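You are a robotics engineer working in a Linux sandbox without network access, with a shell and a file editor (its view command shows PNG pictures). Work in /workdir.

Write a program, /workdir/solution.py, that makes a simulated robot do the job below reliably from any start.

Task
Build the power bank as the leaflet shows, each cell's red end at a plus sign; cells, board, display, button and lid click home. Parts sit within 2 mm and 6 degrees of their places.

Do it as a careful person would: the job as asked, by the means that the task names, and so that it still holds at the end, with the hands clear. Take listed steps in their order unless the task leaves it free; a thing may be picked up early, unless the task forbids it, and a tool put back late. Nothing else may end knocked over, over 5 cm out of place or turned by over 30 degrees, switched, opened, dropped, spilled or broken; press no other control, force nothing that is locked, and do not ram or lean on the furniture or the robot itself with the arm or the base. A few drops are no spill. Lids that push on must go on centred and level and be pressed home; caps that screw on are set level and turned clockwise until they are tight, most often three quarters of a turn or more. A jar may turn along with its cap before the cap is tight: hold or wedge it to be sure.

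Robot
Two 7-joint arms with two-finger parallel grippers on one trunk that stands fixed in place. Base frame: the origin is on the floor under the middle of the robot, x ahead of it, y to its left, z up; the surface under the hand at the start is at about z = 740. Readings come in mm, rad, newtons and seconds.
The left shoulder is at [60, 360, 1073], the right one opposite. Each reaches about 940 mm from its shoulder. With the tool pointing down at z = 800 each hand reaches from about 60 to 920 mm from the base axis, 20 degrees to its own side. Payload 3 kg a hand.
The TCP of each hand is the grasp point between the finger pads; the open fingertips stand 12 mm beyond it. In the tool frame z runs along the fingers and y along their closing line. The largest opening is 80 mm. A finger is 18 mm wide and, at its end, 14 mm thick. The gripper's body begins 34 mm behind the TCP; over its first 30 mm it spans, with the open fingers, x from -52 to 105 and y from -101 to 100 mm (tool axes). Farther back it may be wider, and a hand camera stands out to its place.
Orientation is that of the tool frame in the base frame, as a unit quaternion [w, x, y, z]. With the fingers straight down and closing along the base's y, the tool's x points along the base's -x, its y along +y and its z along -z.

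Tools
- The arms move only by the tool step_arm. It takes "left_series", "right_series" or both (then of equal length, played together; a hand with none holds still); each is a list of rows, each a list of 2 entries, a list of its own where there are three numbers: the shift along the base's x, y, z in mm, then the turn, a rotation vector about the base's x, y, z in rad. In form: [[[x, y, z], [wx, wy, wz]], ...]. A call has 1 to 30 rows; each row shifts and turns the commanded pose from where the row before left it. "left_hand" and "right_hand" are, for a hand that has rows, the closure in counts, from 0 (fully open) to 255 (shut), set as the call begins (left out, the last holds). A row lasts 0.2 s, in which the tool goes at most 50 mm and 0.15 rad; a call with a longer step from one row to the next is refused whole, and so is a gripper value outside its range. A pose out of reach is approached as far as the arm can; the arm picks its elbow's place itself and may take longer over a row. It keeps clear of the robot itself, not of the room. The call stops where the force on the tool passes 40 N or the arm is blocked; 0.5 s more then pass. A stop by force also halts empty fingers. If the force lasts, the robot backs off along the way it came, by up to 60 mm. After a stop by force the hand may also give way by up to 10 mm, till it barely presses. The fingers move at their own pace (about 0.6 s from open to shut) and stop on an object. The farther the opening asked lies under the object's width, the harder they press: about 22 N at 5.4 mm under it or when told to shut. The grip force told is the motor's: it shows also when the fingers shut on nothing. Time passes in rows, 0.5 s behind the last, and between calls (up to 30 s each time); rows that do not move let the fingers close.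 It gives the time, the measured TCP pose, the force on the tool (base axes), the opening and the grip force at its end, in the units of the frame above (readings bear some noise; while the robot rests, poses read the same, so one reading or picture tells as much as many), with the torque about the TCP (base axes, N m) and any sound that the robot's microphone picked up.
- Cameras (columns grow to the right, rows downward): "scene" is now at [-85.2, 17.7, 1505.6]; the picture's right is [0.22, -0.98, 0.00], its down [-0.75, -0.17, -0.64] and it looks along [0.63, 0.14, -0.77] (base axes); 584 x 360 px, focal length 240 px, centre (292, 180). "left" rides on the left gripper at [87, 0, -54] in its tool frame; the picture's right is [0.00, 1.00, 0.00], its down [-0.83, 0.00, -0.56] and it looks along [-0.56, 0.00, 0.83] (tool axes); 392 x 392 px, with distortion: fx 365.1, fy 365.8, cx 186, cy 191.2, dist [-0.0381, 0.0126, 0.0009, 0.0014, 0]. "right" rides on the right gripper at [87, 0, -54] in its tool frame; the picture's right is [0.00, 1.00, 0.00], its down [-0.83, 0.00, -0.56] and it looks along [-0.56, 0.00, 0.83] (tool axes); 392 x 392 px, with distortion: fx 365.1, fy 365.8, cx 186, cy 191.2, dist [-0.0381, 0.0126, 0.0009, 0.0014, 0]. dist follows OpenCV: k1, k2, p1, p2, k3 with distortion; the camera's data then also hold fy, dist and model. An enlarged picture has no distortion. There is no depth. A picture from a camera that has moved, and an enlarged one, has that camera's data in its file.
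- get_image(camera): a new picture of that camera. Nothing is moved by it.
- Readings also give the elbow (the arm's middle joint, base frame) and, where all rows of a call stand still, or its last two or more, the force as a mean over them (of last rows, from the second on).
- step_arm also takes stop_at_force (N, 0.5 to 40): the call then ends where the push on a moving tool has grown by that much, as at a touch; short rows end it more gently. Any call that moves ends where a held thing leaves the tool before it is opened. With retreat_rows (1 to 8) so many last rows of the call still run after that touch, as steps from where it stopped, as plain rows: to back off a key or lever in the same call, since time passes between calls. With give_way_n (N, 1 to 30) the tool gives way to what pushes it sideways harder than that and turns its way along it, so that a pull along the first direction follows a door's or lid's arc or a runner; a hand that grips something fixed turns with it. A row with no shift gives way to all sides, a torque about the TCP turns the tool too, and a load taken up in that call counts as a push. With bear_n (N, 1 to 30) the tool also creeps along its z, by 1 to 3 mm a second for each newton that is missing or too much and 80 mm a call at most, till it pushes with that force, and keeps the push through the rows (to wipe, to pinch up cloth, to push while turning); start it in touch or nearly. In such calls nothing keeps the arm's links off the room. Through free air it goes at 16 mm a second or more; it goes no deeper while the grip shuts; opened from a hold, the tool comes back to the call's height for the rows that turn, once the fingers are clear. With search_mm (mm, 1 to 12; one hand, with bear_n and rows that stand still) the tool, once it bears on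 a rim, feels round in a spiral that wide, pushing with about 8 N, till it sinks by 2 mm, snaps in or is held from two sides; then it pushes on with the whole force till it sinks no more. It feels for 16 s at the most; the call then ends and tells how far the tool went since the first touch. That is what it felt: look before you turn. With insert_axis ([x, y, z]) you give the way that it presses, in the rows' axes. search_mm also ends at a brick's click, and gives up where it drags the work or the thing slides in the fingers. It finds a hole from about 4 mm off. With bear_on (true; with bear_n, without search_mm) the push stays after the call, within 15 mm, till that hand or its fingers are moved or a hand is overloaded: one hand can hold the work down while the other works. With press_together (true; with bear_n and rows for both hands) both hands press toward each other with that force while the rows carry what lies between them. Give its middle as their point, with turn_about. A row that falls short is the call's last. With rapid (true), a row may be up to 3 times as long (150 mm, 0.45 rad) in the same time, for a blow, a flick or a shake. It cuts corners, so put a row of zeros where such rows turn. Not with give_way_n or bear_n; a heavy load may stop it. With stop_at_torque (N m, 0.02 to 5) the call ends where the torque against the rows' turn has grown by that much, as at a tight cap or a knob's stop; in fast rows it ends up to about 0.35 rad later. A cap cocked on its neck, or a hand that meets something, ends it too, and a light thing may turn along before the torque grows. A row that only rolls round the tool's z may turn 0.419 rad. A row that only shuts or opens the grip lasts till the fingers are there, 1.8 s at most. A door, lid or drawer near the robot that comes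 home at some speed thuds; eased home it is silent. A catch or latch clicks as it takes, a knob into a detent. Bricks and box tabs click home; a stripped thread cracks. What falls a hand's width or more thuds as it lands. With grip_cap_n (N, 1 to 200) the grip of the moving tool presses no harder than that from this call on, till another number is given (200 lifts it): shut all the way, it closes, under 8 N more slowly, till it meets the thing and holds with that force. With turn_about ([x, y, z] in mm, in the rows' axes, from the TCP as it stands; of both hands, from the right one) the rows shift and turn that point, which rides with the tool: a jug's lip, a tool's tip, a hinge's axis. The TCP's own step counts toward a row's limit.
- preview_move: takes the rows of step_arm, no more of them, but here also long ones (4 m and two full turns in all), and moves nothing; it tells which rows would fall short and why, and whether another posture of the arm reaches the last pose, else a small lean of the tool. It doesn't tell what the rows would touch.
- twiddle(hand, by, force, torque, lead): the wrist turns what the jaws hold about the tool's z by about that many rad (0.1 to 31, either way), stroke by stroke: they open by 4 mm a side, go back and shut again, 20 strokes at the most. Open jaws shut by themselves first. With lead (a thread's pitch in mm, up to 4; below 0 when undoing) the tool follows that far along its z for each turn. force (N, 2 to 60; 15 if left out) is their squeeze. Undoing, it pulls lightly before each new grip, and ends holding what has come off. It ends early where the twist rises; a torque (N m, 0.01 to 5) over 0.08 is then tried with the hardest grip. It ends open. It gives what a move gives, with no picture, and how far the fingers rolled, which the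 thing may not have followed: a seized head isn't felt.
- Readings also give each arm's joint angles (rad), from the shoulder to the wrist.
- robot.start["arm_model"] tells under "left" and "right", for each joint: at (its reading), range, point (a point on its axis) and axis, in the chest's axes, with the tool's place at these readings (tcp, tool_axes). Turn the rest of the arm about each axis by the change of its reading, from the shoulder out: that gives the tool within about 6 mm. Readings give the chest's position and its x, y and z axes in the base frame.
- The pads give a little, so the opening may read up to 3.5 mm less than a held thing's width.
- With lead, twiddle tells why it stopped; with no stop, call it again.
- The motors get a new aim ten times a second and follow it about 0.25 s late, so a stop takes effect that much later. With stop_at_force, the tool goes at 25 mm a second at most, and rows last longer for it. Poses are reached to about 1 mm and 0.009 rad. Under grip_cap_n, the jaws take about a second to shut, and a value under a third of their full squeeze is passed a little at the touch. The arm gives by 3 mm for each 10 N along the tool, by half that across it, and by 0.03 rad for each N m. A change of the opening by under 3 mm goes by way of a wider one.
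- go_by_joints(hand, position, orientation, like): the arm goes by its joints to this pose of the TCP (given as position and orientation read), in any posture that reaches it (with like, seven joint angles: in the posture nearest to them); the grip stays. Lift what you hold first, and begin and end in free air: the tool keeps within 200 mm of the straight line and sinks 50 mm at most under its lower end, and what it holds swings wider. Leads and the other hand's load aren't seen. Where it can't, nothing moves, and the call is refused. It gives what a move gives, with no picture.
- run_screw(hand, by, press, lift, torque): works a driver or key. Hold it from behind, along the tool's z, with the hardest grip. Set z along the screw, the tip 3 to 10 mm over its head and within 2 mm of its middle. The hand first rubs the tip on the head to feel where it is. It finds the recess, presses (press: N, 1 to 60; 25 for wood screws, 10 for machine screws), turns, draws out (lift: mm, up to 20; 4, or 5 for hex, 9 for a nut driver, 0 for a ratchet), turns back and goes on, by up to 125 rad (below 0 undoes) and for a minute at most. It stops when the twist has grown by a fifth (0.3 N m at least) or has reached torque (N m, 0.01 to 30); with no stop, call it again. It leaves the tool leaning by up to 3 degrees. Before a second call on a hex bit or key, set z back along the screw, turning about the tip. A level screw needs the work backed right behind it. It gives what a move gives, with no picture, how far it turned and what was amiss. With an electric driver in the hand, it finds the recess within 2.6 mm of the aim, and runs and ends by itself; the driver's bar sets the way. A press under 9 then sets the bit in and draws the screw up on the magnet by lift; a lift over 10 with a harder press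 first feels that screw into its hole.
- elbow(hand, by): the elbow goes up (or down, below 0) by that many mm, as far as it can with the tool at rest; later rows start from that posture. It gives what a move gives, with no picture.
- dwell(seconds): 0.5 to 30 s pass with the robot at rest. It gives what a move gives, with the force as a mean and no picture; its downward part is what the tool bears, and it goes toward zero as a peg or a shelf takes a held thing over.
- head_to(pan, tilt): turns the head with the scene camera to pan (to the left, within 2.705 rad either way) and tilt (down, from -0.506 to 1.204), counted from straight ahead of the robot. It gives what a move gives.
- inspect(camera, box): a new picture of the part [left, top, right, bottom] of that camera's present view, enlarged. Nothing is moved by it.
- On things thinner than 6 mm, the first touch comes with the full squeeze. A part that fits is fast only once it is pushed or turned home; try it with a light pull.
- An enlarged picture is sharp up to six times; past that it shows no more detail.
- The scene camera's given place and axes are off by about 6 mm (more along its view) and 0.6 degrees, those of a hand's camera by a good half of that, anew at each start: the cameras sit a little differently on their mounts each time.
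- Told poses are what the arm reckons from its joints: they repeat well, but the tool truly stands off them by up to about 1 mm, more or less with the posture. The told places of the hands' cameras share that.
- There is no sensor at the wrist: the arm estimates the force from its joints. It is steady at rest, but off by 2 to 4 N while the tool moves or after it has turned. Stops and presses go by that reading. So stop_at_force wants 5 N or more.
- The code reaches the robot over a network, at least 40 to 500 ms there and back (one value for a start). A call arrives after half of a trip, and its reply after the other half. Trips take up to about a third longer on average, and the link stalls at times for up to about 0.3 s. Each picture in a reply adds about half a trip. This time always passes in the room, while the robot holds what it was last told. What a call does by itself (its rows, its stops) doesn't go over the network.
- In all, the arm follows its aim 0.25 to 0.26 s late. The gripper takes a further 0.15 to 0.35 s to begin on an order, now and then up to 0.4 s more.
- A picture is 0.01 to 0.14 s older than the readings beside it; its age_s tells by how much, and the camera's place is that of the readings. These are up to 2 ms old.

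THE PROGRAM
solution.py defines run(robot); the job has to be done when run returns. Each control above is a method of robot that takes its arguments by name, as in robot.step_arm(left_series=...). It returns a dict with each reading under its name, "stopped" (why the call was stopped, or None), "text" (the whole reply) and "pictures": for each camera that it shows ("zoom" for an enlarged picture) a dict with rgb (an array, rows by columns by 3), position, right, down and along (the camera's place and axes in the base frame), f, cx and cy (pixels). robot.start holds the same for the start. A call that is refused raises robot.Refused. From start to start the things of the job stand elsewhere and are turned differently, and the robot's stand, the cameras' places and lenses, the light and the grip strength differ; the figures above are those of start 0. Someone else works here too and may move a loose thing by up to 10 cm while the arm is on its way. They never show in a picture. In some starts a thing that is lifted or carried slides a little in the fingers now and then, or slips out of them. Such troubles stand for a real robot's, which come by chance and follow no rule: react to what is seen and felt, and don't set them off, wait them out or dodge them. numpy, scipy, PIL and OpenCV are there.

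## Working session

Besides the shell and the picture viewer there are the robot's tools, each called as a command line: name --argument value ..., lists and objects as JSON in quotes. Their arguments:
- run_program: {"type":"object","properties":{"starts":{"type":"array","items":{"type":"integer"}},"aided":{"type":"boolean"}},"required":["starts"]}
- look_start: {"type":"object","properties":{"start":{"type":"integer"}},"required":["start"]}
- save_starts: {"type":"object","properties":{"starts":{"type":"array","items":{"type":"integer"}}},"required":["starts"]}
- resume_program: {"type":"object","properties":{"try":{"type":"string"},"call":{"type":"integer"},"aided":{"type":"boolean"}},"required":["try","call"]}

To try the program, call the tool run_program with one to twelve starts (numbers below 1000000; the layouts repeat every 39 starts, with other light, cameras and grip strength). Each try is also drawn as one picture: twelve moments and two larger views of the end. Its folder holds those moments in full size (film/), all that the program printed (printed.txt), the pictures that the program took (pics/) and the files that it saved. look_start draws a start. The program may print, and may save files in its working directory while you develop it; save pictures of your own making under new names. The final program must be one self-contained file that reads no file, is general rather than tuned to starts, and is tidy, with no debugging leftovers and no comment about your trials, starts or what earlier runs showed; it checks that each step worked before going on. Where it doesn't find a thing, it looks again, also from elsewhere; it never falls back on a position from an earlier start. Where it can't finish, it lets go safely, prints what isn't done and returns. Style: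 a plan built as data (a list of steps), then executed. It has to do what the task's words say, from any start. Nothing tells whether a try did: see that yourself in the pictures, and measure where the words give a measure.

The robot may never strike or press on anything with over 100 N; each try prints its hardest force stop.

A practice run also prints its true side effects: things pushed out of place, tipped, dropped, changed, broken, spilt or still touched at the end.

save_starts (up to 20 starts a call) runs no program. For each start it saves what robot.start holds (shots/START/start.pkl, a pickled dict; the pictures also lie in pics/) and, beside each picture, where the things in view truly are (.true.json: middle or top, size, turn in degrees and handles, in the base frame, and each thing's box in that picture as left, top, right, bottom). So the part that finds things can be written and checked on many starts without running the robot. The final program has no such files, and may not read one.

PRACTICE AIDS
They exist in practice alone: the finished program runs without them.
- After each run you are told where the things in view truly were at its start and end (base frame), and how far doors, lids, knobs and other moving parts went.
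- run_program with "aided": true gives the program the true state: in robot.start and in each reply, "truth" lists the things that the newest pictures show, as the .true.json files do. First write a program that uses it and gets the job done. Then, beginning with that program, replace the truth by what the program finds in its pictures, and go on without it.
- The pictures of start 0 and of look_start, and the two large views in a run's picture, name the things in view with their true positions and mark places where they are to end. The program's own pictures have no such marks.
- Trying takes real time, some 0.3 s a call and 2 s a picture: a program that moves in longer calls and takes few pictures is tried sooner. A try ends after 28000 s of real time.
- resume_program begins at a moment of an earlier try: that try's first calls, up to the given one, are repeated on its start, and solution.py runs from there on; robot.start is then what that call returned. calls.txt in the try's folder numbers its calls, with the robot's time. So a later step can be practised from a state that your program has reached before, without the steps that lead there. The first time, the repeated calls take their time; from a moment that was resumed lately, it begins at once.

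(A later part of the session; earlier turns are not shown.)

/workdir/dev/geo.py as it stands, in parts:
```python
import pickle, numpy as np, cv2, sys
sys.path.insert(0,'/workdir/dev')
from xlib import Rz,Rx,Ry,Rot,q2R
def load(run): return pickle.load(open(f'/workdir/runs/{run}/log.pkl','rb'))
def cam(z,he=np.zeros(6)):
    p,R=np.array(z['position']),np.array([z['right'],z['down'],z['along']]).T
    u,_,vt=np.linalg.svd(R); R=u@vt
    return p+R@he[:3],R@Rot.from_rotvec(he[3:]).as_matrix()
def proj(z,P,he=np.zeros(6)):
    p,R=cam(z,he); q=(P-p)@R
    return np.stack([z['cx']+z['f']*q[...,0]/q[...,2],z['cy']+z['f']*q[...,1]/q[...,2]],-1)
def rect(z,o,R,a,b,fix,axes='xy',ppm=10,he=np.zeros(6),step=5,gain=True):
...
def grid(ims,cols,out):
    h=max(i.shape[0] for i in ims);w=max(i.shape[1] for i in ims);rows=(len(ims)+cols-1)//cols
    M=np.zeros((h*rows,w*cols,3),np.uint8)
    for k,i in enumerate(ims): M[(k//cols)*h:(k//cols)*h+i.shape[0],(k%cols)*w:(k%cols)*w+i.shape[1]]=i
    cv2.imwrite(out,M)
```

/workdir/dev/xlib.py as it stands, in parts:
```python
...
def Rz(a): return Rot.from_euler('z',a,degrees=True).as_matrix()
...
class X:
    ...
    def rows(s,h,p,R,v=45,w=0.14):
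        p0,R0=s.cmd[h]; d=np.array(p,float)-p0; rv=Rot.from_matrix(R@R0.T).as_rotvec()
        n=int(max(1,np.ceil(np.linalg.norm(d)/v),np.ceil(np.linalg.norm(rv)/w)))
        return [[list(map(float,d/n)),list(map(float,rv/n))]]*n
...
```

View /workdir/tmp/m.png

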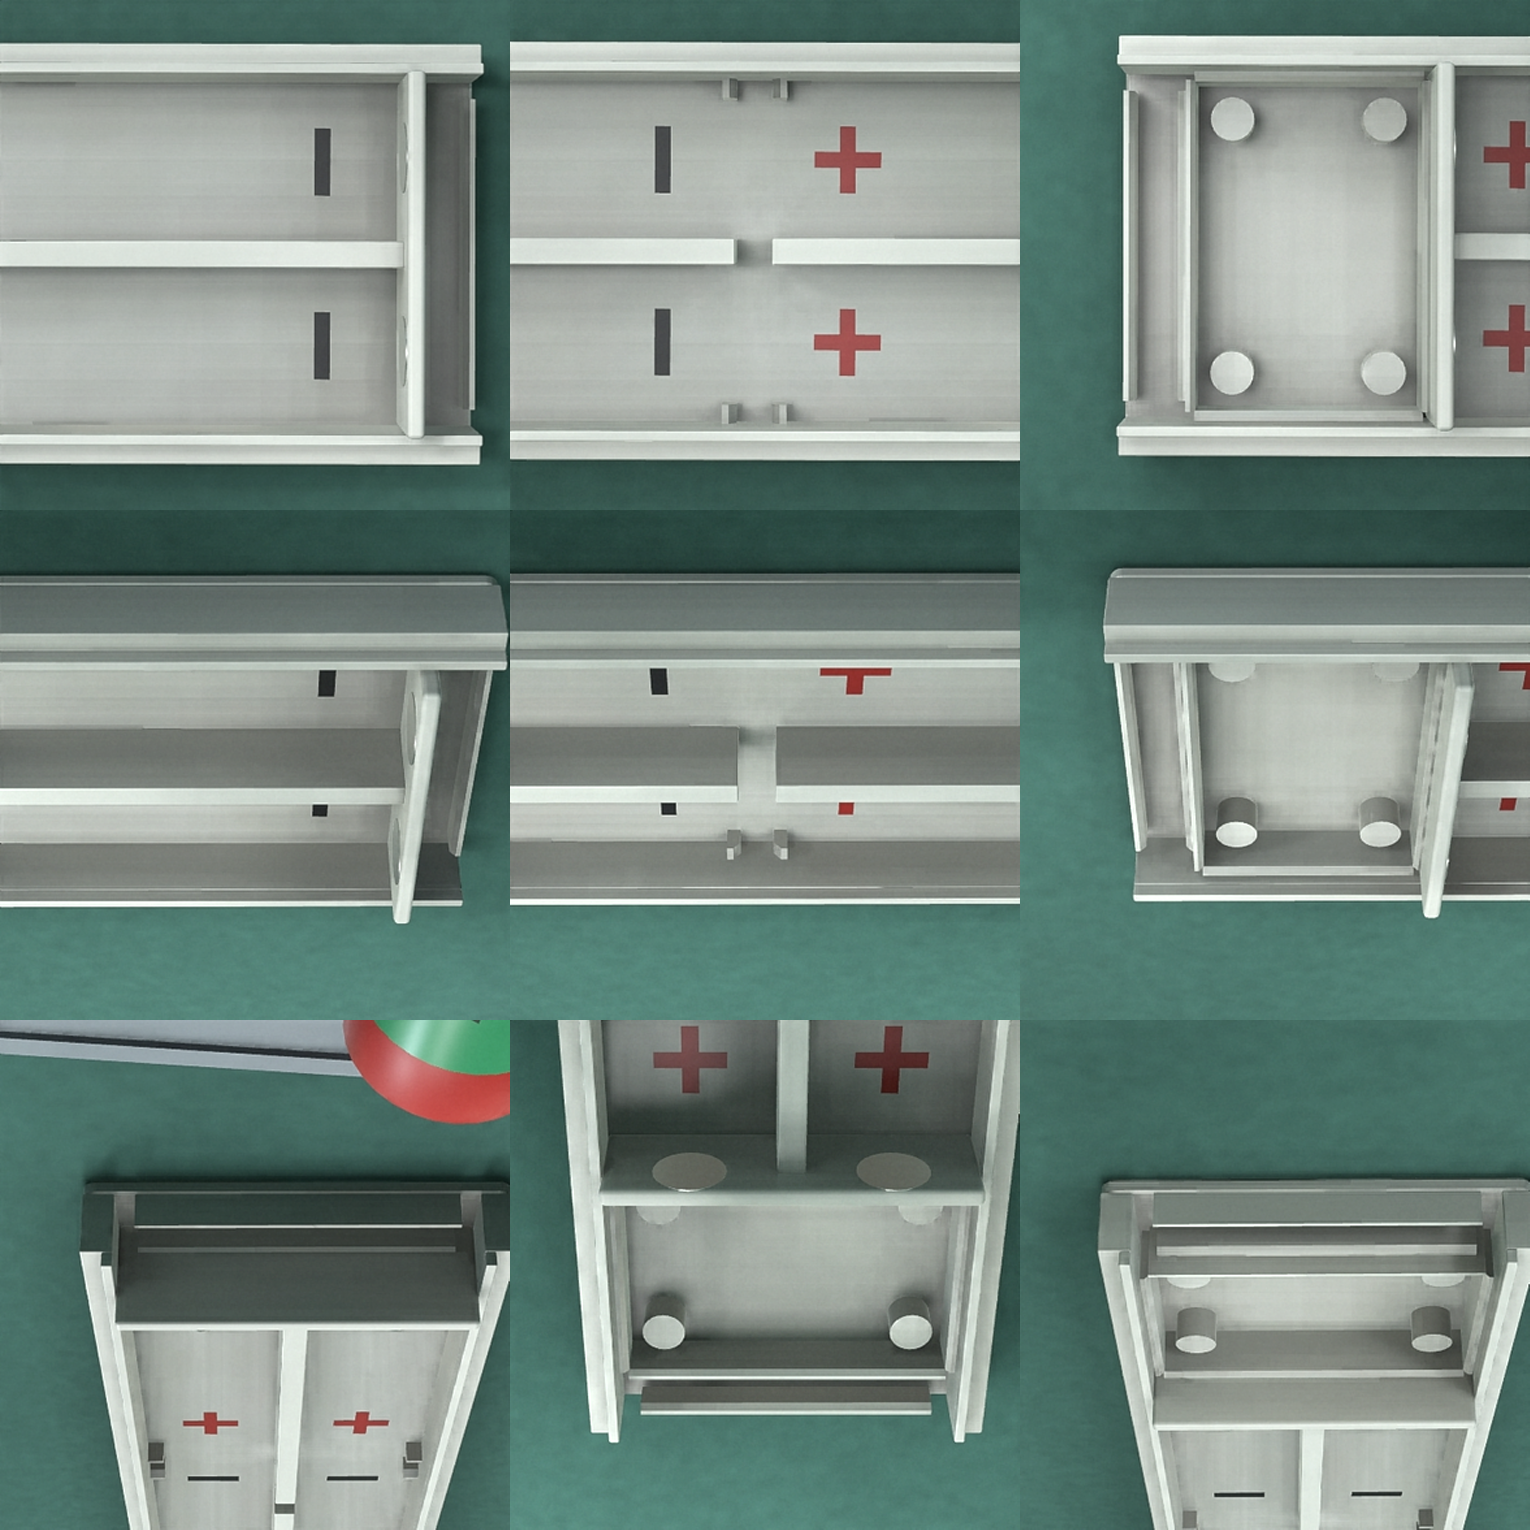

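```bash
cd /workdir; cat > tmp/a.py <<'E'
import sys; sys.path.insert(0,'dev')
from geo import *
from scipy.optimize import least_squares
log=load('008_start18')
# hand-picked correspondences, montage coordinates (tile 510, scale 1.3)
tile={0:(0,0),1:(510,0),3:(1020,0),4:(0,510),5:(510,510),6:(1020,510),9:(0,1020),11:(510,1020),14:(1020,1020)}
# point name -> (guess xyz, {view:(u,v)})
pts={
'minusA-':([-76,-11,2],{0:(322,162),4:(326,683)}),
'plusA-':([-27,-11,2],{1:(848,160),9:(361,1422)}),
'plusA+':([-27,11,2],{1:(848,342),9:(210,1422)}),
'minusB-':([-5,-11,2],{1:(662,160),9:(352,1478),14:(1239,1495)}),
'minusB+':([-5,11,2],{1:(662,342),9:(213,1478),14:(1377,1495)}),
'plusB-':([45,-11,2],{3:(1518,155),11:(891,1059)}),
'plusB+':([45,11,2],{3:(1517,338),11:(690,1059)}),
'post1':([62,-15,7],{3:(1385,119),11:(910,1330)}),
'post2':([62,15,7],{3:(1384,373),6:(1380,833)}),
'post3':([80,15,7],{3:(1232,373),6:(1236,834),11:(663,1332)}),
'post4':([80,-15,7],{3:(1232,119),11:(910,1330)}),
'ledge--':([-92,-24,9],{0:(481,45),4:(507,633),9:(510,1252)}),
'ledge-+':([-92,24,9],{0:(480,464),9:(81,1250)}),
'ledge+-':([92,-24,9],{3:(1119,36),6:(1104,626),11:(981,1433),14:(1099,1249)}),
'ledge++':([92,24,9],{3:(1118,455),11:(591,1432)}),
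'div1':([-13,1.5,11],{1:(734,264),5:(738,802)}),
'div2':([-18,1.5,11],{1:(773,264),5:(777,802)}),
}
del pts['post1'],pts['minusA-']
pts['post1']=([62,-15,7],{3:(1385,119),14:(1195,1343)})
pts['post2'][1][14]=(1431,1342)
o=np.array([559,104,740.]);R=Rz(-81)
names=list(pts)
def res(x):
    r=[]
    for i,n in enumerate(names):
        P=x[6+3*i:9+3*i]@R.T+o
        for v,uv in pts[n][1].items():
            uv=(np.array(uv)-tile[v]+.5)/1.3-.5
            r+=list((proj(log[v]['pic'],P,x[:6])-uv)/6.5)
    return np.r_[r,x[:3]/30,x[3:6]*10]
s=least_squares(res,np.r_[np.zeros(6),np.ravel([pts[n][0] for n in names])],loss='soft_l1',f_scale=.3)
print(s.x[:3],np.degrees(s.x[3:6]),np.std(s.fun))
for n,p in zip(names,s.x[6:].reshape(-1,3)): print(n,np.round(p,2))
print(np.round(s.fun,1))
E
python3 tmp/a.py
```

```text
[-3.83394003  1.30370336  0.08989708] [0.08094145 0.0127171  0.20102646] 13.764622690308862
plusA- [-26.06 -10.36   1.5 ]
plusA+ [-25.98  10.8    1.55]
minusB- [-3.41 10.72  1.36]
minusB+ [ -3.49 -10.74   1.39]
plusB- [44.57  9.95  2.46]
plusB+ [ 44.62 -10.82   2.09]
post2 [60.91 14.45  5.38]
post3 [78.8  13.71  6.25]
post4 [ 78.68 -14.     5.81]
ledge-- [-92.1  -23.2    9.17]
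ledge-+ [-92.3  -22.53   9.18]
ledge+- [92.29 23.07  8.86]
ledge++ [91.79 22.95  9.48]
div1 [-12.66   1.63  10.94]
div2 [-17.16   1.65  10.95]
post1 [ 60.68 -14.48   5.39]
[  0.    0.4 -17.4   0.   -0.   -0.4  17.5   0.   -0.   21.1  -0.3  -0.1
   0.2   0.1  -0.  -21.4   0.2  -0.1  -0.3   0.    0.   20.8  -0.7   0.
  -0.  -21.3   0.7  -0.   -0.   -0.2  -0.   -0.2 -27.8   0.2  -0.1  -0.9
   0.1  -0.   28.7   0.    0.    1.2 -27.7   0.   -0.3   0.2   0.1   0.3
 -50.4  -0.2   0.  -48.7   1.   -0.   -0.6  48.9   3.3  31.9  -0.5  -0.1
   0.3  -0.2  -0.   -0.8  45.6  -0.    0.2   0.   -0.2   0.    0.2  -0.
  -0.3   0.    0.    0.7  27.2   0.   -0.1   0.    0.    0.    0.    0. ]
```

```bash
cd /workdir; python3 - <<'E'
s=open('tmp/a.py').read()
a=s.index('pts={'); b=s.index('o=np.array')
s=s[:a]+'''pts={
'plusA-':([-27,-11,2],{1:(848,160),9:(210,1422)}),
'plusA+':([-27,11,2],{1:(848,342),9:(361,1422)}),
'minusB-':([-5,-11,2],{1:(662,160),9:(213,1478),14:(1377,1495)}),
'minusB+':([-5,11,2],{1:(662,342),9:(352,1478),14:(1239,1495)}),
'plusB-':([45,-11,2],{3:(1518,155),11:(690,1059)}),
'plusB+':([45,11,2],{3:(1517,338),11:(891,1059)}),
'post1':([62,-15,7],{3:(1385,119),14:(1431,1342)}),
'post2':([62,15,7],{3:(1384,373),6:(1380,833),14:(1195,1343)}),
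'post3':([80,15,7],{3:(1232,373),6:(1236,834),11:(910,1330)}),
'post4':([80,-15,7],{3:(1232,119),11:(663,1332)}),
'ledge--':([-92,-24,9],{0:(481,45),4:(507,633),9:(81,1250)}),
'ledge+-':([92,-24,9],{3:(1119,36),6:(1104,626),11:(591,1432)}),
'ledge++':([92,24,9],{3:(1118,455),11:(981,1433),14:(1099,1249)}),
'div1':([-13,1.5,11],{1:(734,264),5:(738,802)}),
'div2':([-18,1.5,11],{1:(773,264),5:(777,802)}),
}
'''+s[b:]
open('tmp/a.py','w').write(s)
E
python3 tmp/a.py
```

```text
[-3.86547432  1.00368148 -1.72511832] [0.04559754 0.00093014 0.23333977] 0.08272922323120646
plusA- [-26.09 -11.1    1.49]
plusA+ [-26.02  11.23   1.55]
minusB- [ -3.34 -11.18   1.5 ]
minusB+ [-3.22 11.13  1.47]
plusB- [ 44.21 -11.53   1.85]
plusB+ [44.38 10.75  1.77]
post1 [ 60.59 -15.51   5.1 ]
post2 [60.82 14.75  5.19]
post3 [78.95 14.53  5.46]
post4 [ 78.81 -15.67   5.75]
ledge-- [-92.38 -23.8    8.96]
ledge+- [ 91.79 -25.05   9.08]
ledge++ [92.26 23.75  8.89]
div1 [-12.55   1.45  10.9 ]
div2 [-17.09   1.46  10.91]
[-0.   0.  -0.   0.   0.   0.1 -0.1 -0.   0.   0.  -0.   0.   0.  -0.
 -0.   0.   0.  -0.   0.1  0.  -0.  -0.1  0.  -0.  -0.  -0.   0.  -0.
  0.   0.1  0.1  0.  -0.   0.1 -0.  -0.1  0.1  0.  -0.  -0.1  0.1 -0.
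  0.1  0.  -0.  -0.1  0.1 -0.  -0.3  0.1  0.2  0.  -0.1 -0.   0.  -0.1
 -0.   0.   0.1 -0.  -0.1 -0.1 -0.  -0.2 -0.1  0.1  0.2  0.  -0.2  0.
  0.2 -0.  -0.3  0.  -0.1  0.  -0.1  0.   0.   0. ]
```

```bash
cd /workdir; cat > tmp/a.py <<'E'
import sys; sys.path.insert(0,'dev')
from geo import *
log=load('008_start18')
he=np.r_[-3.865,1.0,-1.725,np.radians([.0456,0,.2333])]
o=np.array([559,104,740.])+Rz(-81)@[-.1,-.15,0];R=Rz(-81.22)
P=lambda i:log[i]['pic']
ims=[rect(P(0),o,R,(-95,-70),(0,28),8,ppm=16,he=he),
rect(P(1),o,R,(-27,-2),(0,28),6,ppm=16,he=he),
rect(P(3),o,R,(48,73),(0,28),8,ppm=16,he=he),
rect(P(3),o,R,(70,95),(0,28),6,ppm=16,he=he),
rect(P(9),o,R,(1,26),(-3,25),-92,'yz',ppm=16,he=he),
rect(P(5),o,R,(-27,-2),(-3,25),18.5,'xz',ppm=16,he=he),
rect(P(6),o,R,(70,95),(-3,25),19.3,'xz',ppm=16,he=he),
rect(P(14),o,R,(1,26),(-3,25),92,'yz',ppm=16,he=he)]
grid(ims,4,'tmp/m.png')
b=np.array([473,-8,740.]);R=Rz(-53)
ims=[rect(P(15),b,R,(-16,16),(-21,21),z,ppm=12,he=he) for z in (1.6,12)]
ims+=[rect(P(16),b,R,(-16,16),(-12,30),-19,'xz',ppm=12,he=he),rect(P(17),b,R,(-21,21),(-12,30),-12,'yz',ppm=12,he=he)]
grid(ims,4,'tmp/m2.png')
import cv2
a=cv2.imread('tmp/m.png');b=cv2.imread('tmp/m2.png');grid([a,b],1,'tmp/m.png')
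im=cv2.imread('tmp/m.png')[:a.shape[0]+b.shape[0]];cv2.imwrite('tmp/m.png',im[:,:1900])
E
python3 tmp/a.py
```

```text
(no output)
```

View /workdir/tmp/m.png

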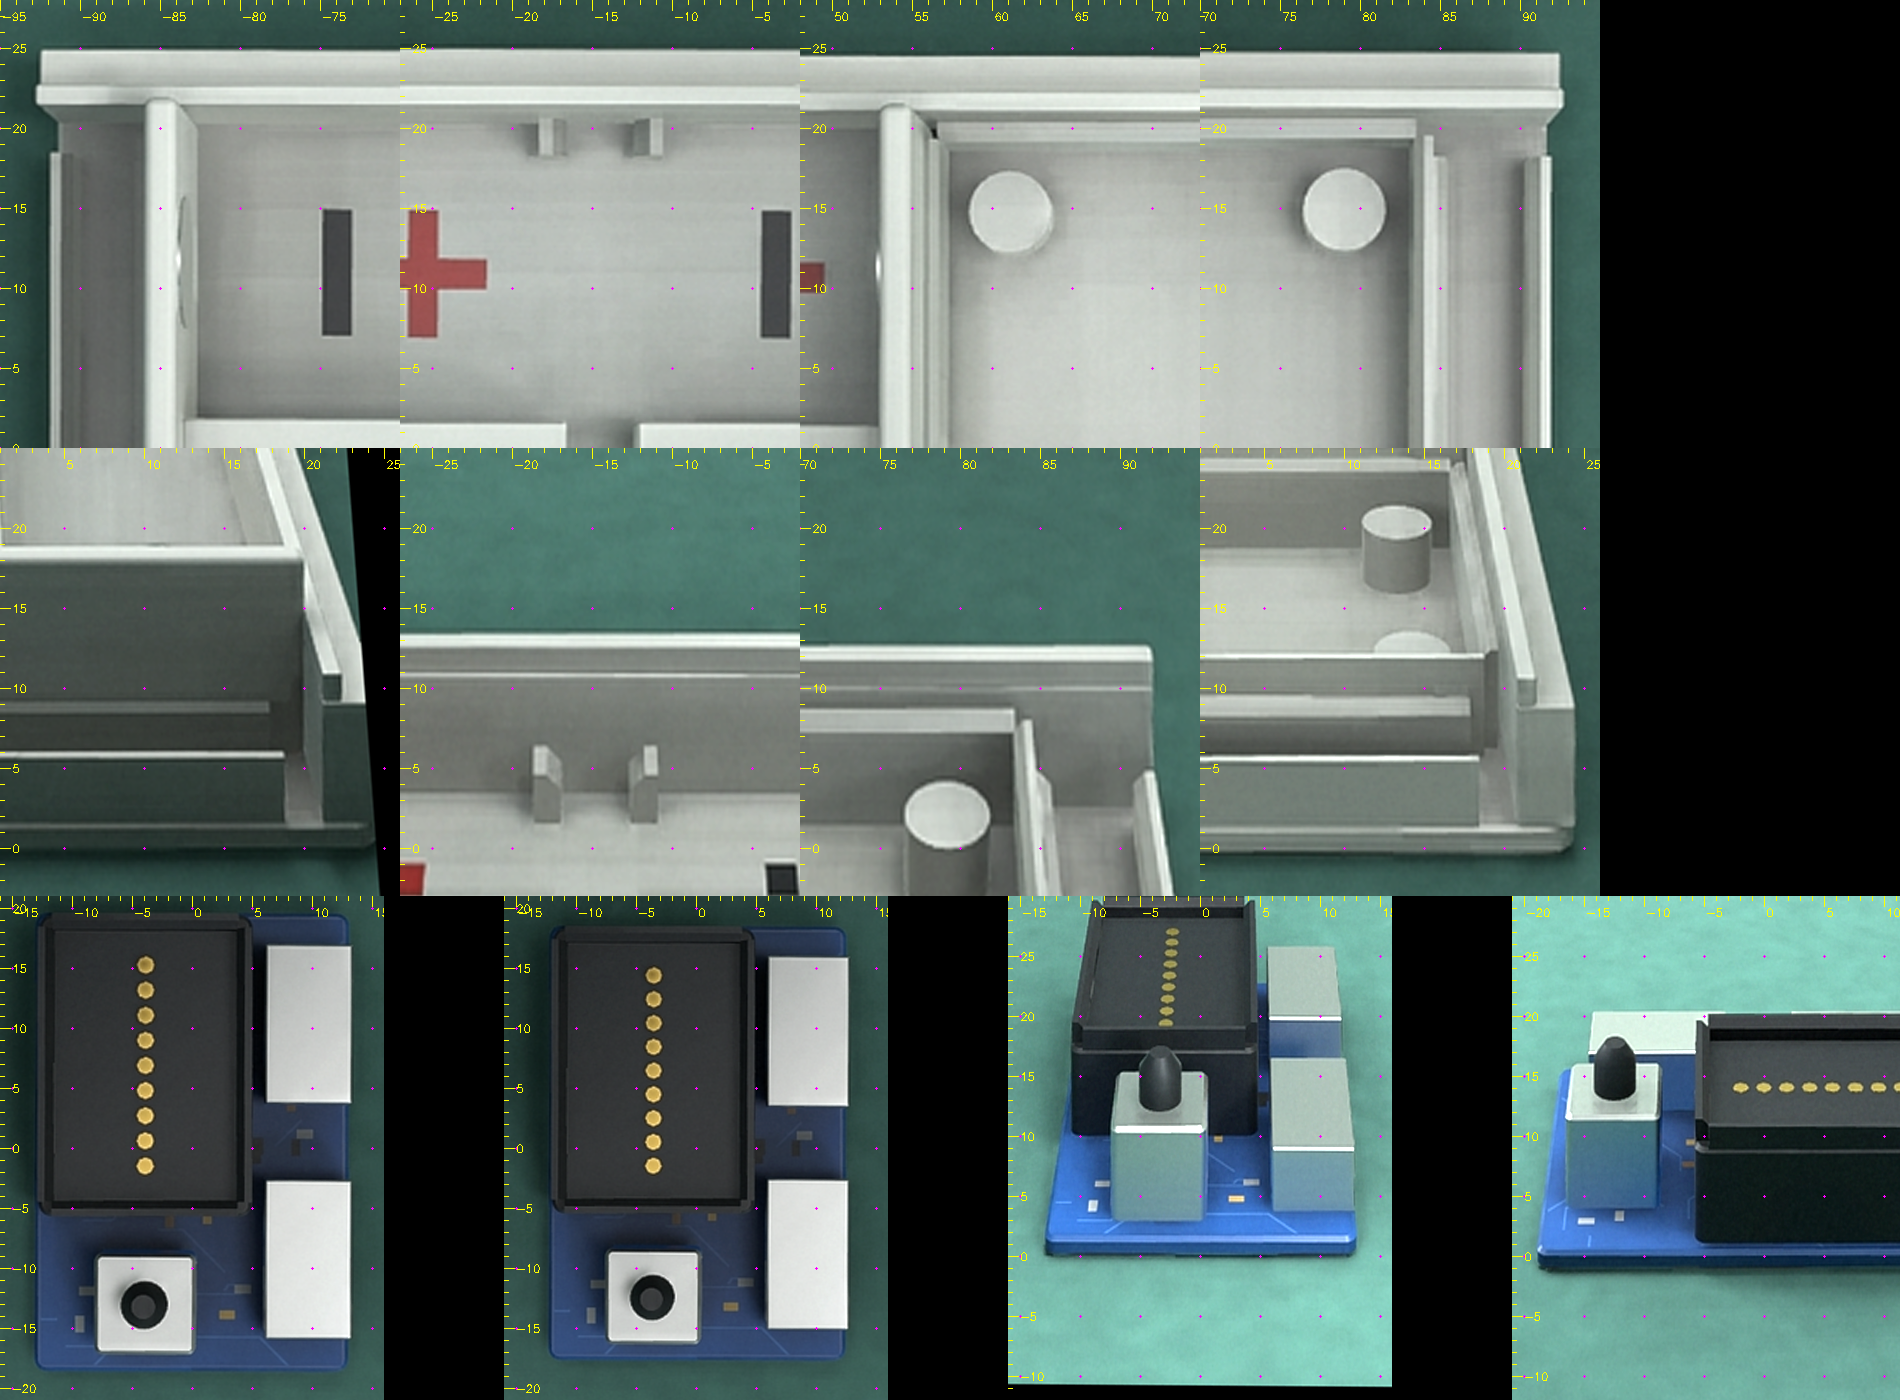

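```bash
cd /workdir; mkdir -p src; cat > src/10_core.py <<'E'
# ---------------------------------------------------------------- poses

UP = np.array([0.0, 0.0, 1.0])


def turn(rotvec):
    return Rotation.from_rotvec(np.asarray(rotvec, float)).as_matrix()


def rotvec(R):
    return Rotation.from_matrix(R[:3, :3]).as_rotvec()


def about_z(degrees):
    return turn([0, 0, np.radians(degrees)])


def pose(R=None, p=(0, 0, 0)):
    T = np.eye(4)
    if R is not None:
        T[:3, :3] = R
    T[:3, 3] = p
    return T


def flat(x, y, z, yaw=0.0):
    return pose(about_z(yaw), (x, y, z))


def inverse(T):
    return pose(T[:3, :3].T, -T[:3, :3].T @ T[:3, 3])


def apply(T, points):
    return np.asarray(points, float) @ T[:3, :3].T + T[:3, 3]


def shifted(T, by):
    return pose(T[:3, :3], T[:3, 3] + np.asarray(by, float))


def yaw_of(T):
    return np.degrees(np.arctan2(T[1, 0], T[0, 0]))


def wrap(degrees, period=360.0):
    return (degrees + period / 2) % period - period / 2


def unit(v):
    v = np.asarray(v, float)
    return v / np.maximum(np.linalg.norm(v, axis=-1, keepdims=True), 1e-9)


def angle_between(A, B):
    return np.degrees(np.linalg.norm(rotvec(A[:3, :3] @ B[:3, :3].T)))


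def nudged(T, step, pivot, axes=np.eye(3)):
    """T after a shift step[:3] and a turn step[3:] about pivot, both given in these axes."""
    R = turn(axes @ step[3:])
    return pose(R @ T[:3, :3], R @ (T[:3, 3] - pivot) + pivot + axes @ step[:3])


# ---------------------------------------------------------------- shapes

class Shape:
    """A part as a camera meets it: short pieces of edge, and the solids that hide them."""

    def __init__(self, piece=4.0):
        self.piece = piece
        self.ends = np.zeros((0, 2, 3))
        self.blocks = []
        self.rods = []
        self.outlines = []

    def line(self, a, b):
        a, b = np.array(a, float), np.array(b, float)
        count = int(np.linalg.norm(b - a) / self.piece + 0.87) or 1
        stops = a + np.linspace(0, 1, count + 1)[:, None] * (b - a)
        self.ends = np.concatenate([self.ends, np.stack([stops[:-1], stops[1:]], 1)])

    def loop(self, points):
        for a, b in zip(points, np.roll(points, -1, axis=0)):
            self.line(a, b)

    def patch(self, axis, at, span_a, span_b):
        """The rim of a rectangle that lies square to this axis."""
        (a0, a1), (b0, b1) = span_a, span_b
        self.loop([np.insert([float(a), b], axis, at) for a, b in ((a0, b0), (a1, b0), (a1, b1), (a0, b1))])

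    def ring(self, axis, at, centre, radius, count=20):
        angles = np.arange(count) * 2 * np.pi / count
        rim = np.c_[np.cos(angles), np.sin(angles)] * radius / np.cos(np.pi / count) ** 0.67 + centre
        points = np.insert(rim, axis, at, axis=1)
        self.ends = np.concatenate([self.ends, np.stack([points, np.roll(points, -1, axis=0)], 1)])

    def block(self, xs, ys, zs, edges=""):
        """A solid box; edges names those to be fitted: t(op), b(ottom), u(pright)."""
        self.blocks.append(np.sort([xs, ys, zs], axis=1).T)
        if "t" in edges:
            self.patch(2, zs[1], xs, ys)
        if "b" in edges:
            self.patch(2, zs[0], xs, ys)
        if "u" in edges:
            for x, y in product(xs, ys):
                self.line((x, y, zs[0]), (x, y, zs[1]))

    def rod(self, axis, span, centre, radius, outline=None):
        """A solid cylinder; outline is the stretch of it whose two contour lines are fitted."""
        self.rods.append((axis, span, np.array(centre, float), radius))
        if outline:
            self.outlines.append((axis, outline, np.array(centre, float), radius))

    def edges(self, eye):
        """All pieces of edge for an eye at this point of the part's frame."""
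        contours = Shape(self.piece)
        for axis, (start, end), centre, radius in self.outlines:
            to_eye = np.delete(eye, axis) - centre
            half = np.arccos(min(1.0, radius / max(np.linalg.norm(to_eye), 1e-6)))
            for angle in np.arctan2(to_eye[1], to_eye[0]) + np.array([half, -half]):
                rim = centre + radius * np.array([np.cos(angle), np.sin(angle)])
                contours.line(np.insert(rim, axis, start), np.insert(rim, axis, end))
        return np.concatenate([self.ends, contours.ends])

    def hides(self, points, eye, margin):
        """Which points lie behind the solids (grown by margin) as seen from the eye."""
        way = eye - points
        way[np.abs(way) < 1e-9] = 1e-9
        hidden = np.zeros(len(points), bool)
        for low, high in self.blocks:
            grown = np.maximum(margin, (low - high) / 2 + 0.02)
            a, b = (low - grown - points) / way, (high + grown - points) / way
            enter, leave = np.minimum(a, b).max(1), np.maximum(a, b).min(1)
            hidden |= (enter < leave) & (leave > 0) & (enter < 1)
        for axis, (start, end), centre, radius in self.rods:
            p, d = np.delete(points, axis, 1) - centre, np.delete(way, axis, 1)
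            dd, pd = (d * d).sum(1), (p * d).sum(1)
            gap = pd ** 2 - dd * ((p * p).sum(1) - (radius + margin) ** 2)
            root = np.sqrt(np.maximum(gap, 0))
            a, b = (start - margin - points[:, axis]) / way[:, axis], (end + margin - points[:, axis]) / way[:, axis]
            enter = np.maximum((-pd - root) / dd, np.minimum(a, b))
            leave = np.minimum((-pd + root) / dd, np.maximum(a, b))
            hidden |= (gap > 0) & (enter < leave) & (leave > 0) & (enter < 1)
        return hidden

    def corners(self):
        points = self.ends.reshape(-1, 3)
        return np.array(list(product(*zip(points.min(0), points.max(0)))))

    def middle(self):
        return self.corners().mean(0)


# ---------------------------------------------------------------- pictures

class View:
    """A picture without distortion, its camera's pose, and what is known to stand in front."""

    def __init__(self, picture, correction=np.eye(4)):
        self.f, self.centre = float(picture["f"]), np.array([picture["cx"], picture["cy"]], float)
        self.rgb = np.asarray(picture["rgb"])
        if picture.get("dist") is not None:
            lens = np.array([[self.f, 0, self.centre[0]], [0, picture["fy"], self.centre[1]], [0, 0, 1]])
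            ideal = np.array([[self.f, 0, self.centre[0]], [0, self.f, self.centre[1]], [0, 0, 1]])
            self.rgb = cv2.undistort(self.rgb, lens, np.asarray(picture["dist"], float), None, ideal)
        self.size = np.array(self.rgb.shape[1::-1])
        u, _, v = np.linalg.svd(np.array([picture["right"], picture["down"], picture["along"]], float).T)
        self.told = pose(u @ v, picture["position"])
        self.T = self.told @ correction
        self.hiders = []
        self.smooth = cv2.GaussianBlur(self.rgb.astype(np.float32), (0, 0), 0.8)

    @property
    def eye(self):
        return self.T[:3, 3]

    def depth(self, points):
        return (np.asarray(points, float) - self.eye) @ self.T[:3, 2]

    def project(self, points):
        q = (np.asarray(points, float) - self.eye) @ self.T[:3, :3]
        return self.centre + self.f * q[..., :2] / np.maximum(q[..., 2:], 1e-3)

    def rays(self, pixels):
        xy = (np.asarray(pixels, float) - self.centre) / self.f
        return np.concatenate([xy, np.ones_like(xy[..., :1])], -1) @ self.T[:3, :3].T

    def on_level(self, pixels, z):
        rays = self.rays(pixels)
        return self.eye + rays * (z - self.eye[2]) / np.minimum(rays[..., 2:], -1e-3)

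    def within(self, pixels, border=2):
        return ((pixels >= border) & (pixels <= self.size - 1 - border)).all(-1)

    def sample(self, pixels):
        grid = np.asarray(pixels, np.float32).reshape(len(pixels), -1, 2)
        values = cv2.remap(self.smooth, grid, None, cv2.INTER_LINEAR, borderMode=cv2.BORDER_REPLICATE)
        return values.reshape(pixels.shape[:-1] + (3,))

    def sees(self, points, shape, T, others=()):
        """Which points on a part (its shape at pose T) show in the picture."""
        seen = self.within(self.project(points)) & (self.depth(points) > 20)
        for solid, place, margin in [(shape, T, -0.12)] + [(s, P, 0.3) for s, P in [*self.hiders, *others]]:
            back = inverse(place)
            seen[seen] = ~solid.hides(apply(back, points[seen]), apply(back, self.eye), margin)
        return seen


# ---------------------------------------------------------------- fitting shapes to pictures

class Probes:
    """The visible pieces of a shape in one view, with the steps in colour found across each."""

    def __init__(self, view, shape, T, others=()):
        self.view = view
        ends = shape.edges(apply(inverse(T), view.eye))
        inner = ends.mean(1, keepdims=True) + 0.8 * (ends - ends.mean(1, keepdims=True))
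        world = apply(T, inner)
        pixels = view.project(world)
        keep = view.sees(world.reshape(-1, 3), shape, T, others).reshape(-1, 2).all(1)
        keep &= np.linalg.norm(pixels[:, 1] - pixels[:, 0], axis=1) > 1.5
        self.index = np.nonzero(keep)[0]
        self.local, self.points, self.pixels = ends[keep].mean(1), world[keep].mean(1), pixels[keep]
        along = unit(self.pixels[:, 1] - self.pixels[:, 0])
        self.normal = np.c_[-along[:, 1], along[:, 0]]
        self.scale = view.f / view.depth(self.points)

    def slopes(self, pivot, axes):
        """Pixels that each piece moves across itself for each of the six steps of nudged."""
        view = self.view
        q = (self.points - view.eye) @ view.T[:3, :3]
        across = np.c_[self.normal, -(self.normal * q[:, :2]).sum(1) / q[:, 2]] * self.scale[:, None]
        across = across @ view.T[:3, :3].T
        return np.c_[across @ axes, np.cross(self.points - pivot, across) @ axes]

    def scan(self, reach):
        """Strength (0 to 1) and exact offset of the colour steps within reach pixels of each piece."""
        offsets = np.arange(-reach - 2, reach + 3)
        share = np.linspace(0, 1, 7)[None, :, None]
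        spine = self.pixels[:, :1] + share * (self.pixels[:, 1:] - self.pixels[:, :1])
        grid = spine[:, :, None] + offsets[:, None] * self.normal[:, None, None]
        profile = self.view.sample(grid).mean(1)
        step = np.linalg.norm(profile[:, 2:] - profile[:, :-2], axis=2)
        step *= self.view.within(grid[:, 3, 1:-1], 1)
        left, mid, right = step[:, :-2], step[:, 1:-1], step[:, 2:]
        contrast = mid / (profile[:, 2:-2].mean(2) + 25)
        strength = np.where((mid > left) & (mid >= right), contrast ** 2 / (contrast ** 2 + 0.09 ** 2), 0)
        exact = offsets[2:-2] + np.clip(0.5 * (right - left) / np.maximum(2 * mid - left - right, 1e-6), -0.5, 0.5)
        return strength, exact

    def nearest(self, tolerance):
        """Offset in mm and weight of the step that best continues each piece."""
        width = np.maximum(tolerance * self.scale, 1.0)[:, None]
        strength, exact = self.scan(int(2.5 * width.max()) + 1)
        merit = strength * np.exp(-0.5 * (exact / width) ** 2)
        best = np.arange(len(merit)), merit.argmax(1)
        return exact[best] / self.scale, merit[best]


def probes_of(views, shape, T, others):
    found = [Probes(view, shape, T, others) for view in views]
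    return [p for p in found if len(p.points)]


def search(probes, pivot, axes, spread, rng):
    """The step within the spread that lays most pieces onto colour steps, by annealed sampling."""
    slopes = [p.slopes(pivot, axes) for p in probes]
    wander = np.concatenate([np.linalg.norm(s * spread, axis=1) for s in slopes])
    reach = int(np.clip(2.5 * np.percentile(wander, 90), 6, 110))
    slopes = np.concatenate(slopes).astype(np.float32)
    peaks = np.concatenate([p.scan(reach)[0] for p in probes]).astype(np.float32)
    if len(peaks) > 320:
        some = rng.choice(len(peaks), 320, replace=False)
        slopes, peaks = slopes[some], peaks[some]
    starts = np.arange(len(peaks)) * peaks.shape[1]
    pool, width, size = np.zeros((1, 6)), max(1.5, reach / 14), 1.0
    for level in range(6):
        field = peaks.copy()
        for k in range(1, int(2.5 * width) + 1):
            faded = peaks * np.exp(-0.5 * (k / width) ** 2)
            field[:, k:] = np.maximum(field[:, k:], faded[:, :-k])
            field[:, :-k] = np.maximum(field[:, :-k], faded[:, k:])
        field -= 0.5 * field.mean(1, keepdims=True)
        field[:, [0, -1]] = 0
        count = 4000 if level == 0 else 1500
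        trials = np.r_[pool, pool[rng.integers(len(pool), size=count)] + rng.normal(size=(count, 6)) * spread * size]
        cells = np.clip(np.rint(trials.astype(np.float32) @ slopes.T) + reach, 0, 2 * reach).astype(np.int32)
        merit = field.ravel()[cells + starts].mean(1) - 0.002 * ((trials / spread) ** 2).sum(1)
        pool = trials[np.argsort(-merit)[:(40, 24, 12, 6, 3, 1)[level]]]
        width, size = max(1.2, width * 0.7), size * (0.3 if level == 0 else 0.55)
    return pool[0]


class Fit(NamedTuple):
    T: np.ndarray
    support: float
    count: int


def fit(shape, T, views, shift, tilt, others=(), axes=np.eye(3), pivot=None):
    """Fits a shape to the views from a guess that is off by about shift mm and tilt degrees an axis."""
    spread = np.maximum(np.r_[np.broadcast_to(shift, 3), np.radians(np.broadcast_to(tilt, 3))], 1e-4)
    pivot = apply(T, shape.middle()) if pivot is None else pivot
    guess, total, rng = T, np.zeros(6), np.random.default_rng(0)
    for share in (1.0, 0.25):
        probes = probes_of(views, shape, T, others)
        if not probes:
            return Fit(guess, 0.0, 0)
        total = total + search(probes, pivot + axes @ total[:3], axes, spread * share, rng)
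        T = nudged(guess, total, pivot, axes)
    for tolerance in (0.3, 0.25, 0.2, 0.2):
        probes = probes_of(views, shape, T, others)
        if not probes:
            return Fit(guess, 0.0, 0)
        slopes = np.concatenate([p.slopes(pivot + axes @ total[:3], axes) / p.scale[:, None] for p in probes])
        offset, weight = np.concatenate([p.nearest(tolerance) for p in probes], axis=1)
        weighted = slopes.T * weight / 0.25 ** 2
        total = total + np.linalg.solve(weighted @ slopes + np.diag(spread ** -2), weighted @ offset - total / spread ** 2)
        T = nudged(guess, total, pivot, axes)
    return Fit(T, float(weight.mean()), len(weight))
E
cat > src/00_head.py <<'E'
"""Builds the power bank of the leaflet: finds each part, carries it over the case, seats it and checks it."""

from itertools import product
from typing import NamedTuple

import cv2
import numpy as np
from scipy import ndimage
from scipy.spatial.transform import Rotation
E
cat > dev/pshapes.py <<'E'
exec(open('/workdir/src/00_head.py').read()); exec(open('/workdir/src/10_core.py').read())
def case(L=92,W=24.3,zl=9,y1=21.0,y2=22.2,zt=10.8,zf=1.5,xa=-85.1,xb=-83.2,xc=53.2,xd=55.2,zw=15,yw=21.0,yd=1.5,zd=11,xg0=-17,xg1=-12.4,
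         p1=-26.,p2=44.3,m1=-73.7,m2=-3.3,yp=11.15,ml=4.,mw=.9,px0=60.7,px1=78.8,py=15.1,pr=2.5,pz=5.4,ye=18.3,ze=5.5,xe=92.,xr=84.2,zr=8.5,yr=19.3,zb=.4):
    s=Shape(6.0)
    s.block((-L,L),(-W,W),(0,zf))
    for k in (-1,1):
        s.block((-L,L),(k*y1,k*W),(0,zl)); s.block((-L,L),(k*y1,k*y2),(zl,zt),'t')
        s.line((-L,k*W,zl),(L,k*W,zl)); s.line((-L,k*y2,zl),(L,k*y2,zl))
        for e in (-L,L): s.line((e,k*W,zf),(e,k*W,zl)); s.line((e,k*y2,zl),(e,k*W,zl))
        s.block((k*(xe-1),k*xe),(-ye,ye),(zf,ze)); s.line((k*xe,-ye,ze),(k*xe,ye,ze))
        y=k*yp
        for x in (m1,m2): s.patch(2,zf,(x-mw,x+mw),(y-ml,y+ml))
        for x in (p1,p2):
            q=[(ml,mw),(mw,mw),(mw,ml),(-mw,ml),(-mw,mw),(-ml,mw),(-ml,-mw),(-mw,-mw),(-mw,-ml),(mw,-ml),(mw,-mw),(ml,-mw)]
            s.loop([(x+a,y+b,zf) for a,b in q])
        for x in (px0,px1): s.ring(2,pz,(x,k*py),pr,10); s.rod(2,(zf,pz),(x,k*py),pr)
        s.block((xd,xr),(k*yr,k*y1),(zf,zr-.5))
    s.block((xa,xb),(-yw,yw),(zf,zw),'t'); s.block((xc,xd),(-yw,yw),(zf,zw),'t')
    s.block((xb,xg0),(-yd,yd),(zf,zd),'t'); s.block((xg1,xc),(-yd,yd),(zf,zd),'t')
    s.block((xr-1,xr),(-yr,yr),(zf,zr)); s.line((xr,-yr,zr),(xr,yr,zr))
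    return s
def board(X=13,Y=19,t=1.6,sx0=-11.7,sx1=4.7,sy0=-5.,sy1=18.3,sz=12.3,zp=10.5,cx=-3.5,cy=6.6,dp=2.0,dr=.65,wy=-12.5,ww=3.75,wz=8.8,u0=6.3,u1=13,v0=3,v1=16,uz=7,sr=1.75):
    s=Shape(3.5)
    s.block((-X,X),(-Y,Y),(0,t),'t')
    s.block((sx0,sx1),(sy0,sy1),(t,zp)); s.patch(2,t,(sx0,sx1),(sy0,sy1)); s.patch(2,sz,(sx0,sx1),(sy0,sy1))
    for x,y in product((sx0,sx1),(sy0,sy1)): s.line((x,y,t),(x,y,zp))
    for x in (sx0,sx1-.8): s.block((x,x+.8),(sy0,sy1),(zp,sz))
    for y in (sy0,sy1-.8): s.block((sx0,sx1),(y,y+.8),(zp,sz))
    for k in range(-4,5): s.ring(2,zp,(cx,cy+k*dp),dr,4)
    s.block((cx-ww,cx+ww),(wy-ww,wy+ww),(t,wz),'tu'); s.rod(2,(wz,13),(cx,wy),sr,(wz,wz+2))
    for k in (-1,1): s.block((u0,u1),(k*v0,k*v1),(t,uz),'tu')
    return s
def bridge(t=2.,Y=20.5,H=17,cy=11.15,cz=9,r=4.5):
    s=Shape(3.5); s.block((-t,t),(-Y,Y),(0,H),'tbu')
    for x,y in product((-t,t),(-cy,cy)): s.ring(0,x,(y,cz),r,14)
    return s
def torch(t=2.3,Y=20.5,H=19,cz=10,r=6.3,r2=3.4):
    s=Shape(3.5); s.block((-t,t),(-Y,Y),(0,H),'tbu')
    for x in (-t,t): s.ring(0,x,(0,cz),r,16); s.ring(0,x,(0,cz),r2,12)
    return s
def port(t=2.3,Y=20.5,H=19,y0=2.6,y1=16.4,z0=5,z1=11.5,w=.8):
    s=Shape(3.5); s.block((-t,t),(-Y,Y),(0,H),'tbu')
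    for x,k in product((-t,t),(-1,1)):
        s.patch(0,x,(k*y0,k*y1),(z0,z1)); s.patch(0,x,(k*(y0+w),k*(y1-w)),(z0+w,z1-w))
    return s
def disp(X=7,Y=10.5,H=5,x=6.1,y=9.6,bx=3.7,by=1.4,dp=4.2):
    s=Shape(3.); s.block((-X,X),(-Y,Y),(0,H),'bu'); s.patch(2,H,(-X,X),(-Y,Y)); s.patch(2,H,(-x,x),(-y,y))
    for k in (-1.5,-.5,.5,1.5): s.patch(2,H,(-bx,bx),(k*dp-by,k*dp+by))
    return s
def button(r=5,H=10,rt=4,z0=.0,z1=8.5):
    s=Shape(2.5); s.rod(2,(0,z1),(0,0),r,(1,8)); s.rod(2,(0,H),(0,0),rt); s.ring(2,H,(0,0),rt,16); s.ring(2,z0,(0,0),r,16); s.ring(2,z1,(0,0),r,16)
    return s
def cell(r=9,L=32.5,xb=25.5,re=8.5,r2=9):
    s=Shape(5.); s.rod(0,(-L,L),(0,0),r,(-L+1,L-1)); s.ring(0,xb,(0,0),r,24)
    s.ring(0,L,(0,0),r2,24); s.ring(0,-L,(0,0),r2,24)
    return s
def lid(L=92,W=24.3,H=14,cx=66.3,by=-12.5,br=5.8,dy=6.6,dx=7.7,dl=11.2):
    s=Shape(6.); s.block((-L,L),(-W,W),(0,H),'tu')
    for k in (-1,1): s.line((-L,k*W,0),(L,k*W,0))
    s.ring(2,H,(cx,by),br,16); s.patch(2,H,(cx-dx,cx+dx),(dy-dl,dy+dl))
    return s
def overlay(view,items,zoom=1.0,gain=True):
    im=view.rgb[...,::-1].astype(np.float32)
    if gain: im=255*np.clip(im/np.percentile(im,99.5),0,1)**.7
    im=cv2.resize(im.astype(np.uint8),None,fx=zoom,fy=zoom,interpolation=cv2.INTER_CUBIC)
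    for i,(s,T) in enumerate(items):
        p=Probes(view,s,T,items[:i]+items[i+1:])
        if not len(p.points): continue
        o,w=p.nearest(.2)
        for ab,ww in zip(p.pixels,w):
            ab=ab.mean(0)+(ab-ab.mean(0))*.6
            a,b=np.int32(((ab+.5)*zoom-.5)*16)
            cv2.line(im,tuple(a),tuple(b),(255,255,0) if ww>.3 else (255,0,255),1,cv2.LINE_AA,4)
    return im
E
cat > dev/ba.py <<'E'
import inspect, sys
sys.path.insert(0,'/workdir/dev')
from pshapes import *
from geo import load, grid
def corr(h): return pose(turn(h[3:]),h[:3])
def bundle(objs,he,free_he=True,iters=8,vs=(.15,.03),verbose=True):
    """objs: dict(f=builder,p=params,T=pose,pics=[...],fix=[names],sig=6 pose sigmas)"""
    he=np.array(he,float)
    for o in objs:
        o['p']={**{k:v.default for k,v in inspect.signature(o['f']).parameters.items()},**o.get('p',{})}
        o['p0']=dict(o['p']); o['views']=[View(z) for z in o['pics']]; o['dv']=np.zeros((len(o['pics']),6)); o['d']=np.zeros(6)
    for it in range(iters):
        tol=[.5,.4,.3,.25,.2,.15,.15,.15][min(it,7)]
        n=6; rows=[]; pri=[(np.arange(6),-he,np.r_[[5]*3,[.01]*3] if free_he else None)]
        for o in objs:
            names=[k for k in o['p'] if k not in o.get('fix',())]; o['names']=names; o['at']=n
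            i0=n; n+=6+len(names)+6*len(o['views'])
            pri.append((i0+np.arange(6),-o['d'],np.array(o.get('sig',[5,5,5,.1,.1,.1]))))
            pri.append((i0+6+np.arange(len(names)),np.array([o['p0'][k]-o['p'][k] for k in names]),np.ones(len(names))*1.))
            s=o['f'](**o['p']); ds=[o['f'](**{**o['p'],k:o['p'][k]+1e-5}) for k in names]
            for j,v in enumerate(o['views']):
                iv=i0+6+len(names)+6*j
                pri.append((iv+np.arange(6),-o['dv'][j],np.r_[[vs[0]]*3,[np.radians(vs[1])]*3]))
                v.T=v.told@corr(he+o['dv'][j]); T=o['T']
                p=Probes(v,s,T,o.get('others',()))
                if not len(p.points): continue
                off,w=p.nearest(tol)
                Jo=p.slopes(T[:3,3],np.eye(3))/p.scale[:,None]; Jc=-p.slopes(v.eye,v.T[:3,:3])/p.scale[:,None]
                eye=apply(inverse(T),v.eye); e0=s.edges(eye)[p.index].mean(1)
                Jp=np.array([(((d.edges(eye)[p.index].mean(1)-e0)/1e-5@T[:3,:3].T)*Jo[:,:3]).sum(1) for d in ds]).T.reshape(len(off),-1)
                rows.append((np.r_[np.arange(6),i0+np.arange(6+len(names)),iv+np.arange(6)],np.c_[Jc,Jo,Jp,Jc],off,w))
        A=np.zeros((n,n));b=np.zeros(n)
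        for idx,J,off,w in rows: A[np.ix_(idx,idx)]+=(J.T*w)@J/.15**2; b[idx]+=(J.T*w)@off/.15**2
        for idx,r,sg in pri:
            if sg is None: A[idx,idx]+=1e12
            else: A[idx,idx]+=sg**-2.; b[idx]+=r*sg**-2.
        x=np.linalg.solve(A,b); he+=x[:6]; sd=np.sqrt(np.diag(np.linalg.inv(A)))
        for o in objs:
            i0=o['at']; o['T']=nudged(o['T'],x[i0:i0+6],o['T'][:3,3]); o['d']+=x[i0:i0+6]
            for k,name in enumerate(o['names']): o['p'][name]+=x[i0+6+k]
            o['dv']+=x[i0+6+len(o['names']):][:6*len(o['views'])].reshape(-1,6)
    off=np.concatenate([r[2] for r in rows]);w=np.concatenate([r[3] for r in rows])
    if verbose:
        print('he',np.round(he[:3],2),np.round(np.degrees(he[3:]),3),'sd',np.round(sd[:3],2),'rms',np.sqrt((w*off**2).sum()/w.sum()).round(3),'support',w.mean().round(2))
        for o in objs:
            print(o['f'].__name__,np.round(o['T'][:3,3],2),round(yaw_of(o['T']),2),'tilt',np.round(np.degrees(o['T'][:2,2]),2),'dv',np.round(o['dv'][:,:3].std(0),2))
            print('   ',', '.join('%s=%.2f%s'%(k,o['p'][k],'?' if sd[o['at']+6+i]>.15 else '') for i,k in enumerate(o['names'])))
    return he
E
cat > tmp/a.py <<'E'
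import sys; sys.path.insert(0,'dev')
from ba import *
import time
log=load('008_start18')
pics=lambda t:[e['pic'] for e in log if e['tag']==t]
def prep(f,tag,T,he,sh=1.5,tl=(0,0,1)):
    t=time.time();r=fit(f(),T,[View(z,corr(he)) for z in pics(tag)],sh,tl); print(tag,r.T[:3,3].round(2),round(yaw_of(r.T),2),round(r.support,2),r.count,round(time.time()-t,2))
    return dict(f=f,T=r.T,pics=pics(tag),sig=[5,5,5,.002,.002,.1])
he=np.r_[-3.865,1.0,-1.725,np.radians([.0456,0,.2333])]
objs=[prep(case,'case',flat(559,104,740,-81),he),prep(board,'board',flat(473,-8,740,-53),he),prep(lid,'lid',flat(403,37,740,-112),he),prep(cell,'cell',flat(549,273,753,-88),he)]
objs[0]['fix']=['zl']; objs[1]['fix']=['t']; objs[2]['fix']=[]
he=bundle(objs,he)
ims=[]
for o,ids in zip(objs,((0,6,9),(0,1,2,6),(1,2,3),(0,2))):
    for i in ids: ims.append(overlay(o['views'][i],[(o['f'](**o['p']),o['T'])],1.1))
grid(ims,4,'tmp/m.png')
E
python3 tmp/a.py
```

```text
case [558.92 103.9  739.92] -81.37 0.64 1816 0.5
board [472.89  -7.88 738.65] -52.6 0.57 966 0.37
lid [403.18  36.94 738.74] -111.64 0.6 190 0.13
cell [549.03 273.3  752.25] -87.92 0.49 253 0.2
he [-3.78  0.55 -0.54] [-0.099  0.003  0.314] sd [0.12 0.14 0.38] rms 0.046 support 0.86
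case [558.87 104.13 739.97] -81.4 tilt [-0.1  -0.01] dv [0.08 0.07 0.06]
    L=92.01, W=24.32, y1=20.75, y2=21.86, zt=10.75, zf=1.57, xa=-84.88, xb=-83.02, xc=53.90, xd=55.73, zw=14.31, yw=20.69, yd=1.48, zd=10.75, xg0=-16.81, xg1=-12.36, p1=-25.94, p2=44.68, m1=-74.01, m2=-3.43, yp=11.11, ml=4.06, mw=0.95, px0=61.00, px1=79.00, py=15.00, pr=2.56, pz=5.58, ye=18.30?, ze=5.60, xe=91.91, xr=84.38, zr=8.02, yr=19.30?, zb=0.40?
board [473.25  -7.51 738.53] -53.28 tilt [-0.11  0.05] dv [0.08 0.1  0.05]
    X=12.72, Y=19.10, sx0=-11.83, sx1=4.53, sy0=-5.38, sy1=17.94, sz=12.30, zp=10.52, cx=-3.40, cy=6.01, dp=2.00, dr=0.66, wy=-13.08, ww=3.88, wz=10.07, u0=6.30, u1=13.16, v0=3.12, v1=15.87, uz=7.91, sr=1.81
lid [403.29  36.93 738.84] -111.59 tilt [-0.05 -0.1 ] dv [0.03 0.05 0.03]
    L=91.95, W=24.11, H=14.00?, cx=66.38, by=-13.05, br=5.71, dy=6.93?, dx=6.44, dl=10.89?
cell [548.87 273.15 752.52] -87.84 tilt [-0.    0.01] dv [0.03 0.05 0.06]
    r=9.16, L=32.15, xb=24.29, re=8.50?, r2=8.74
```

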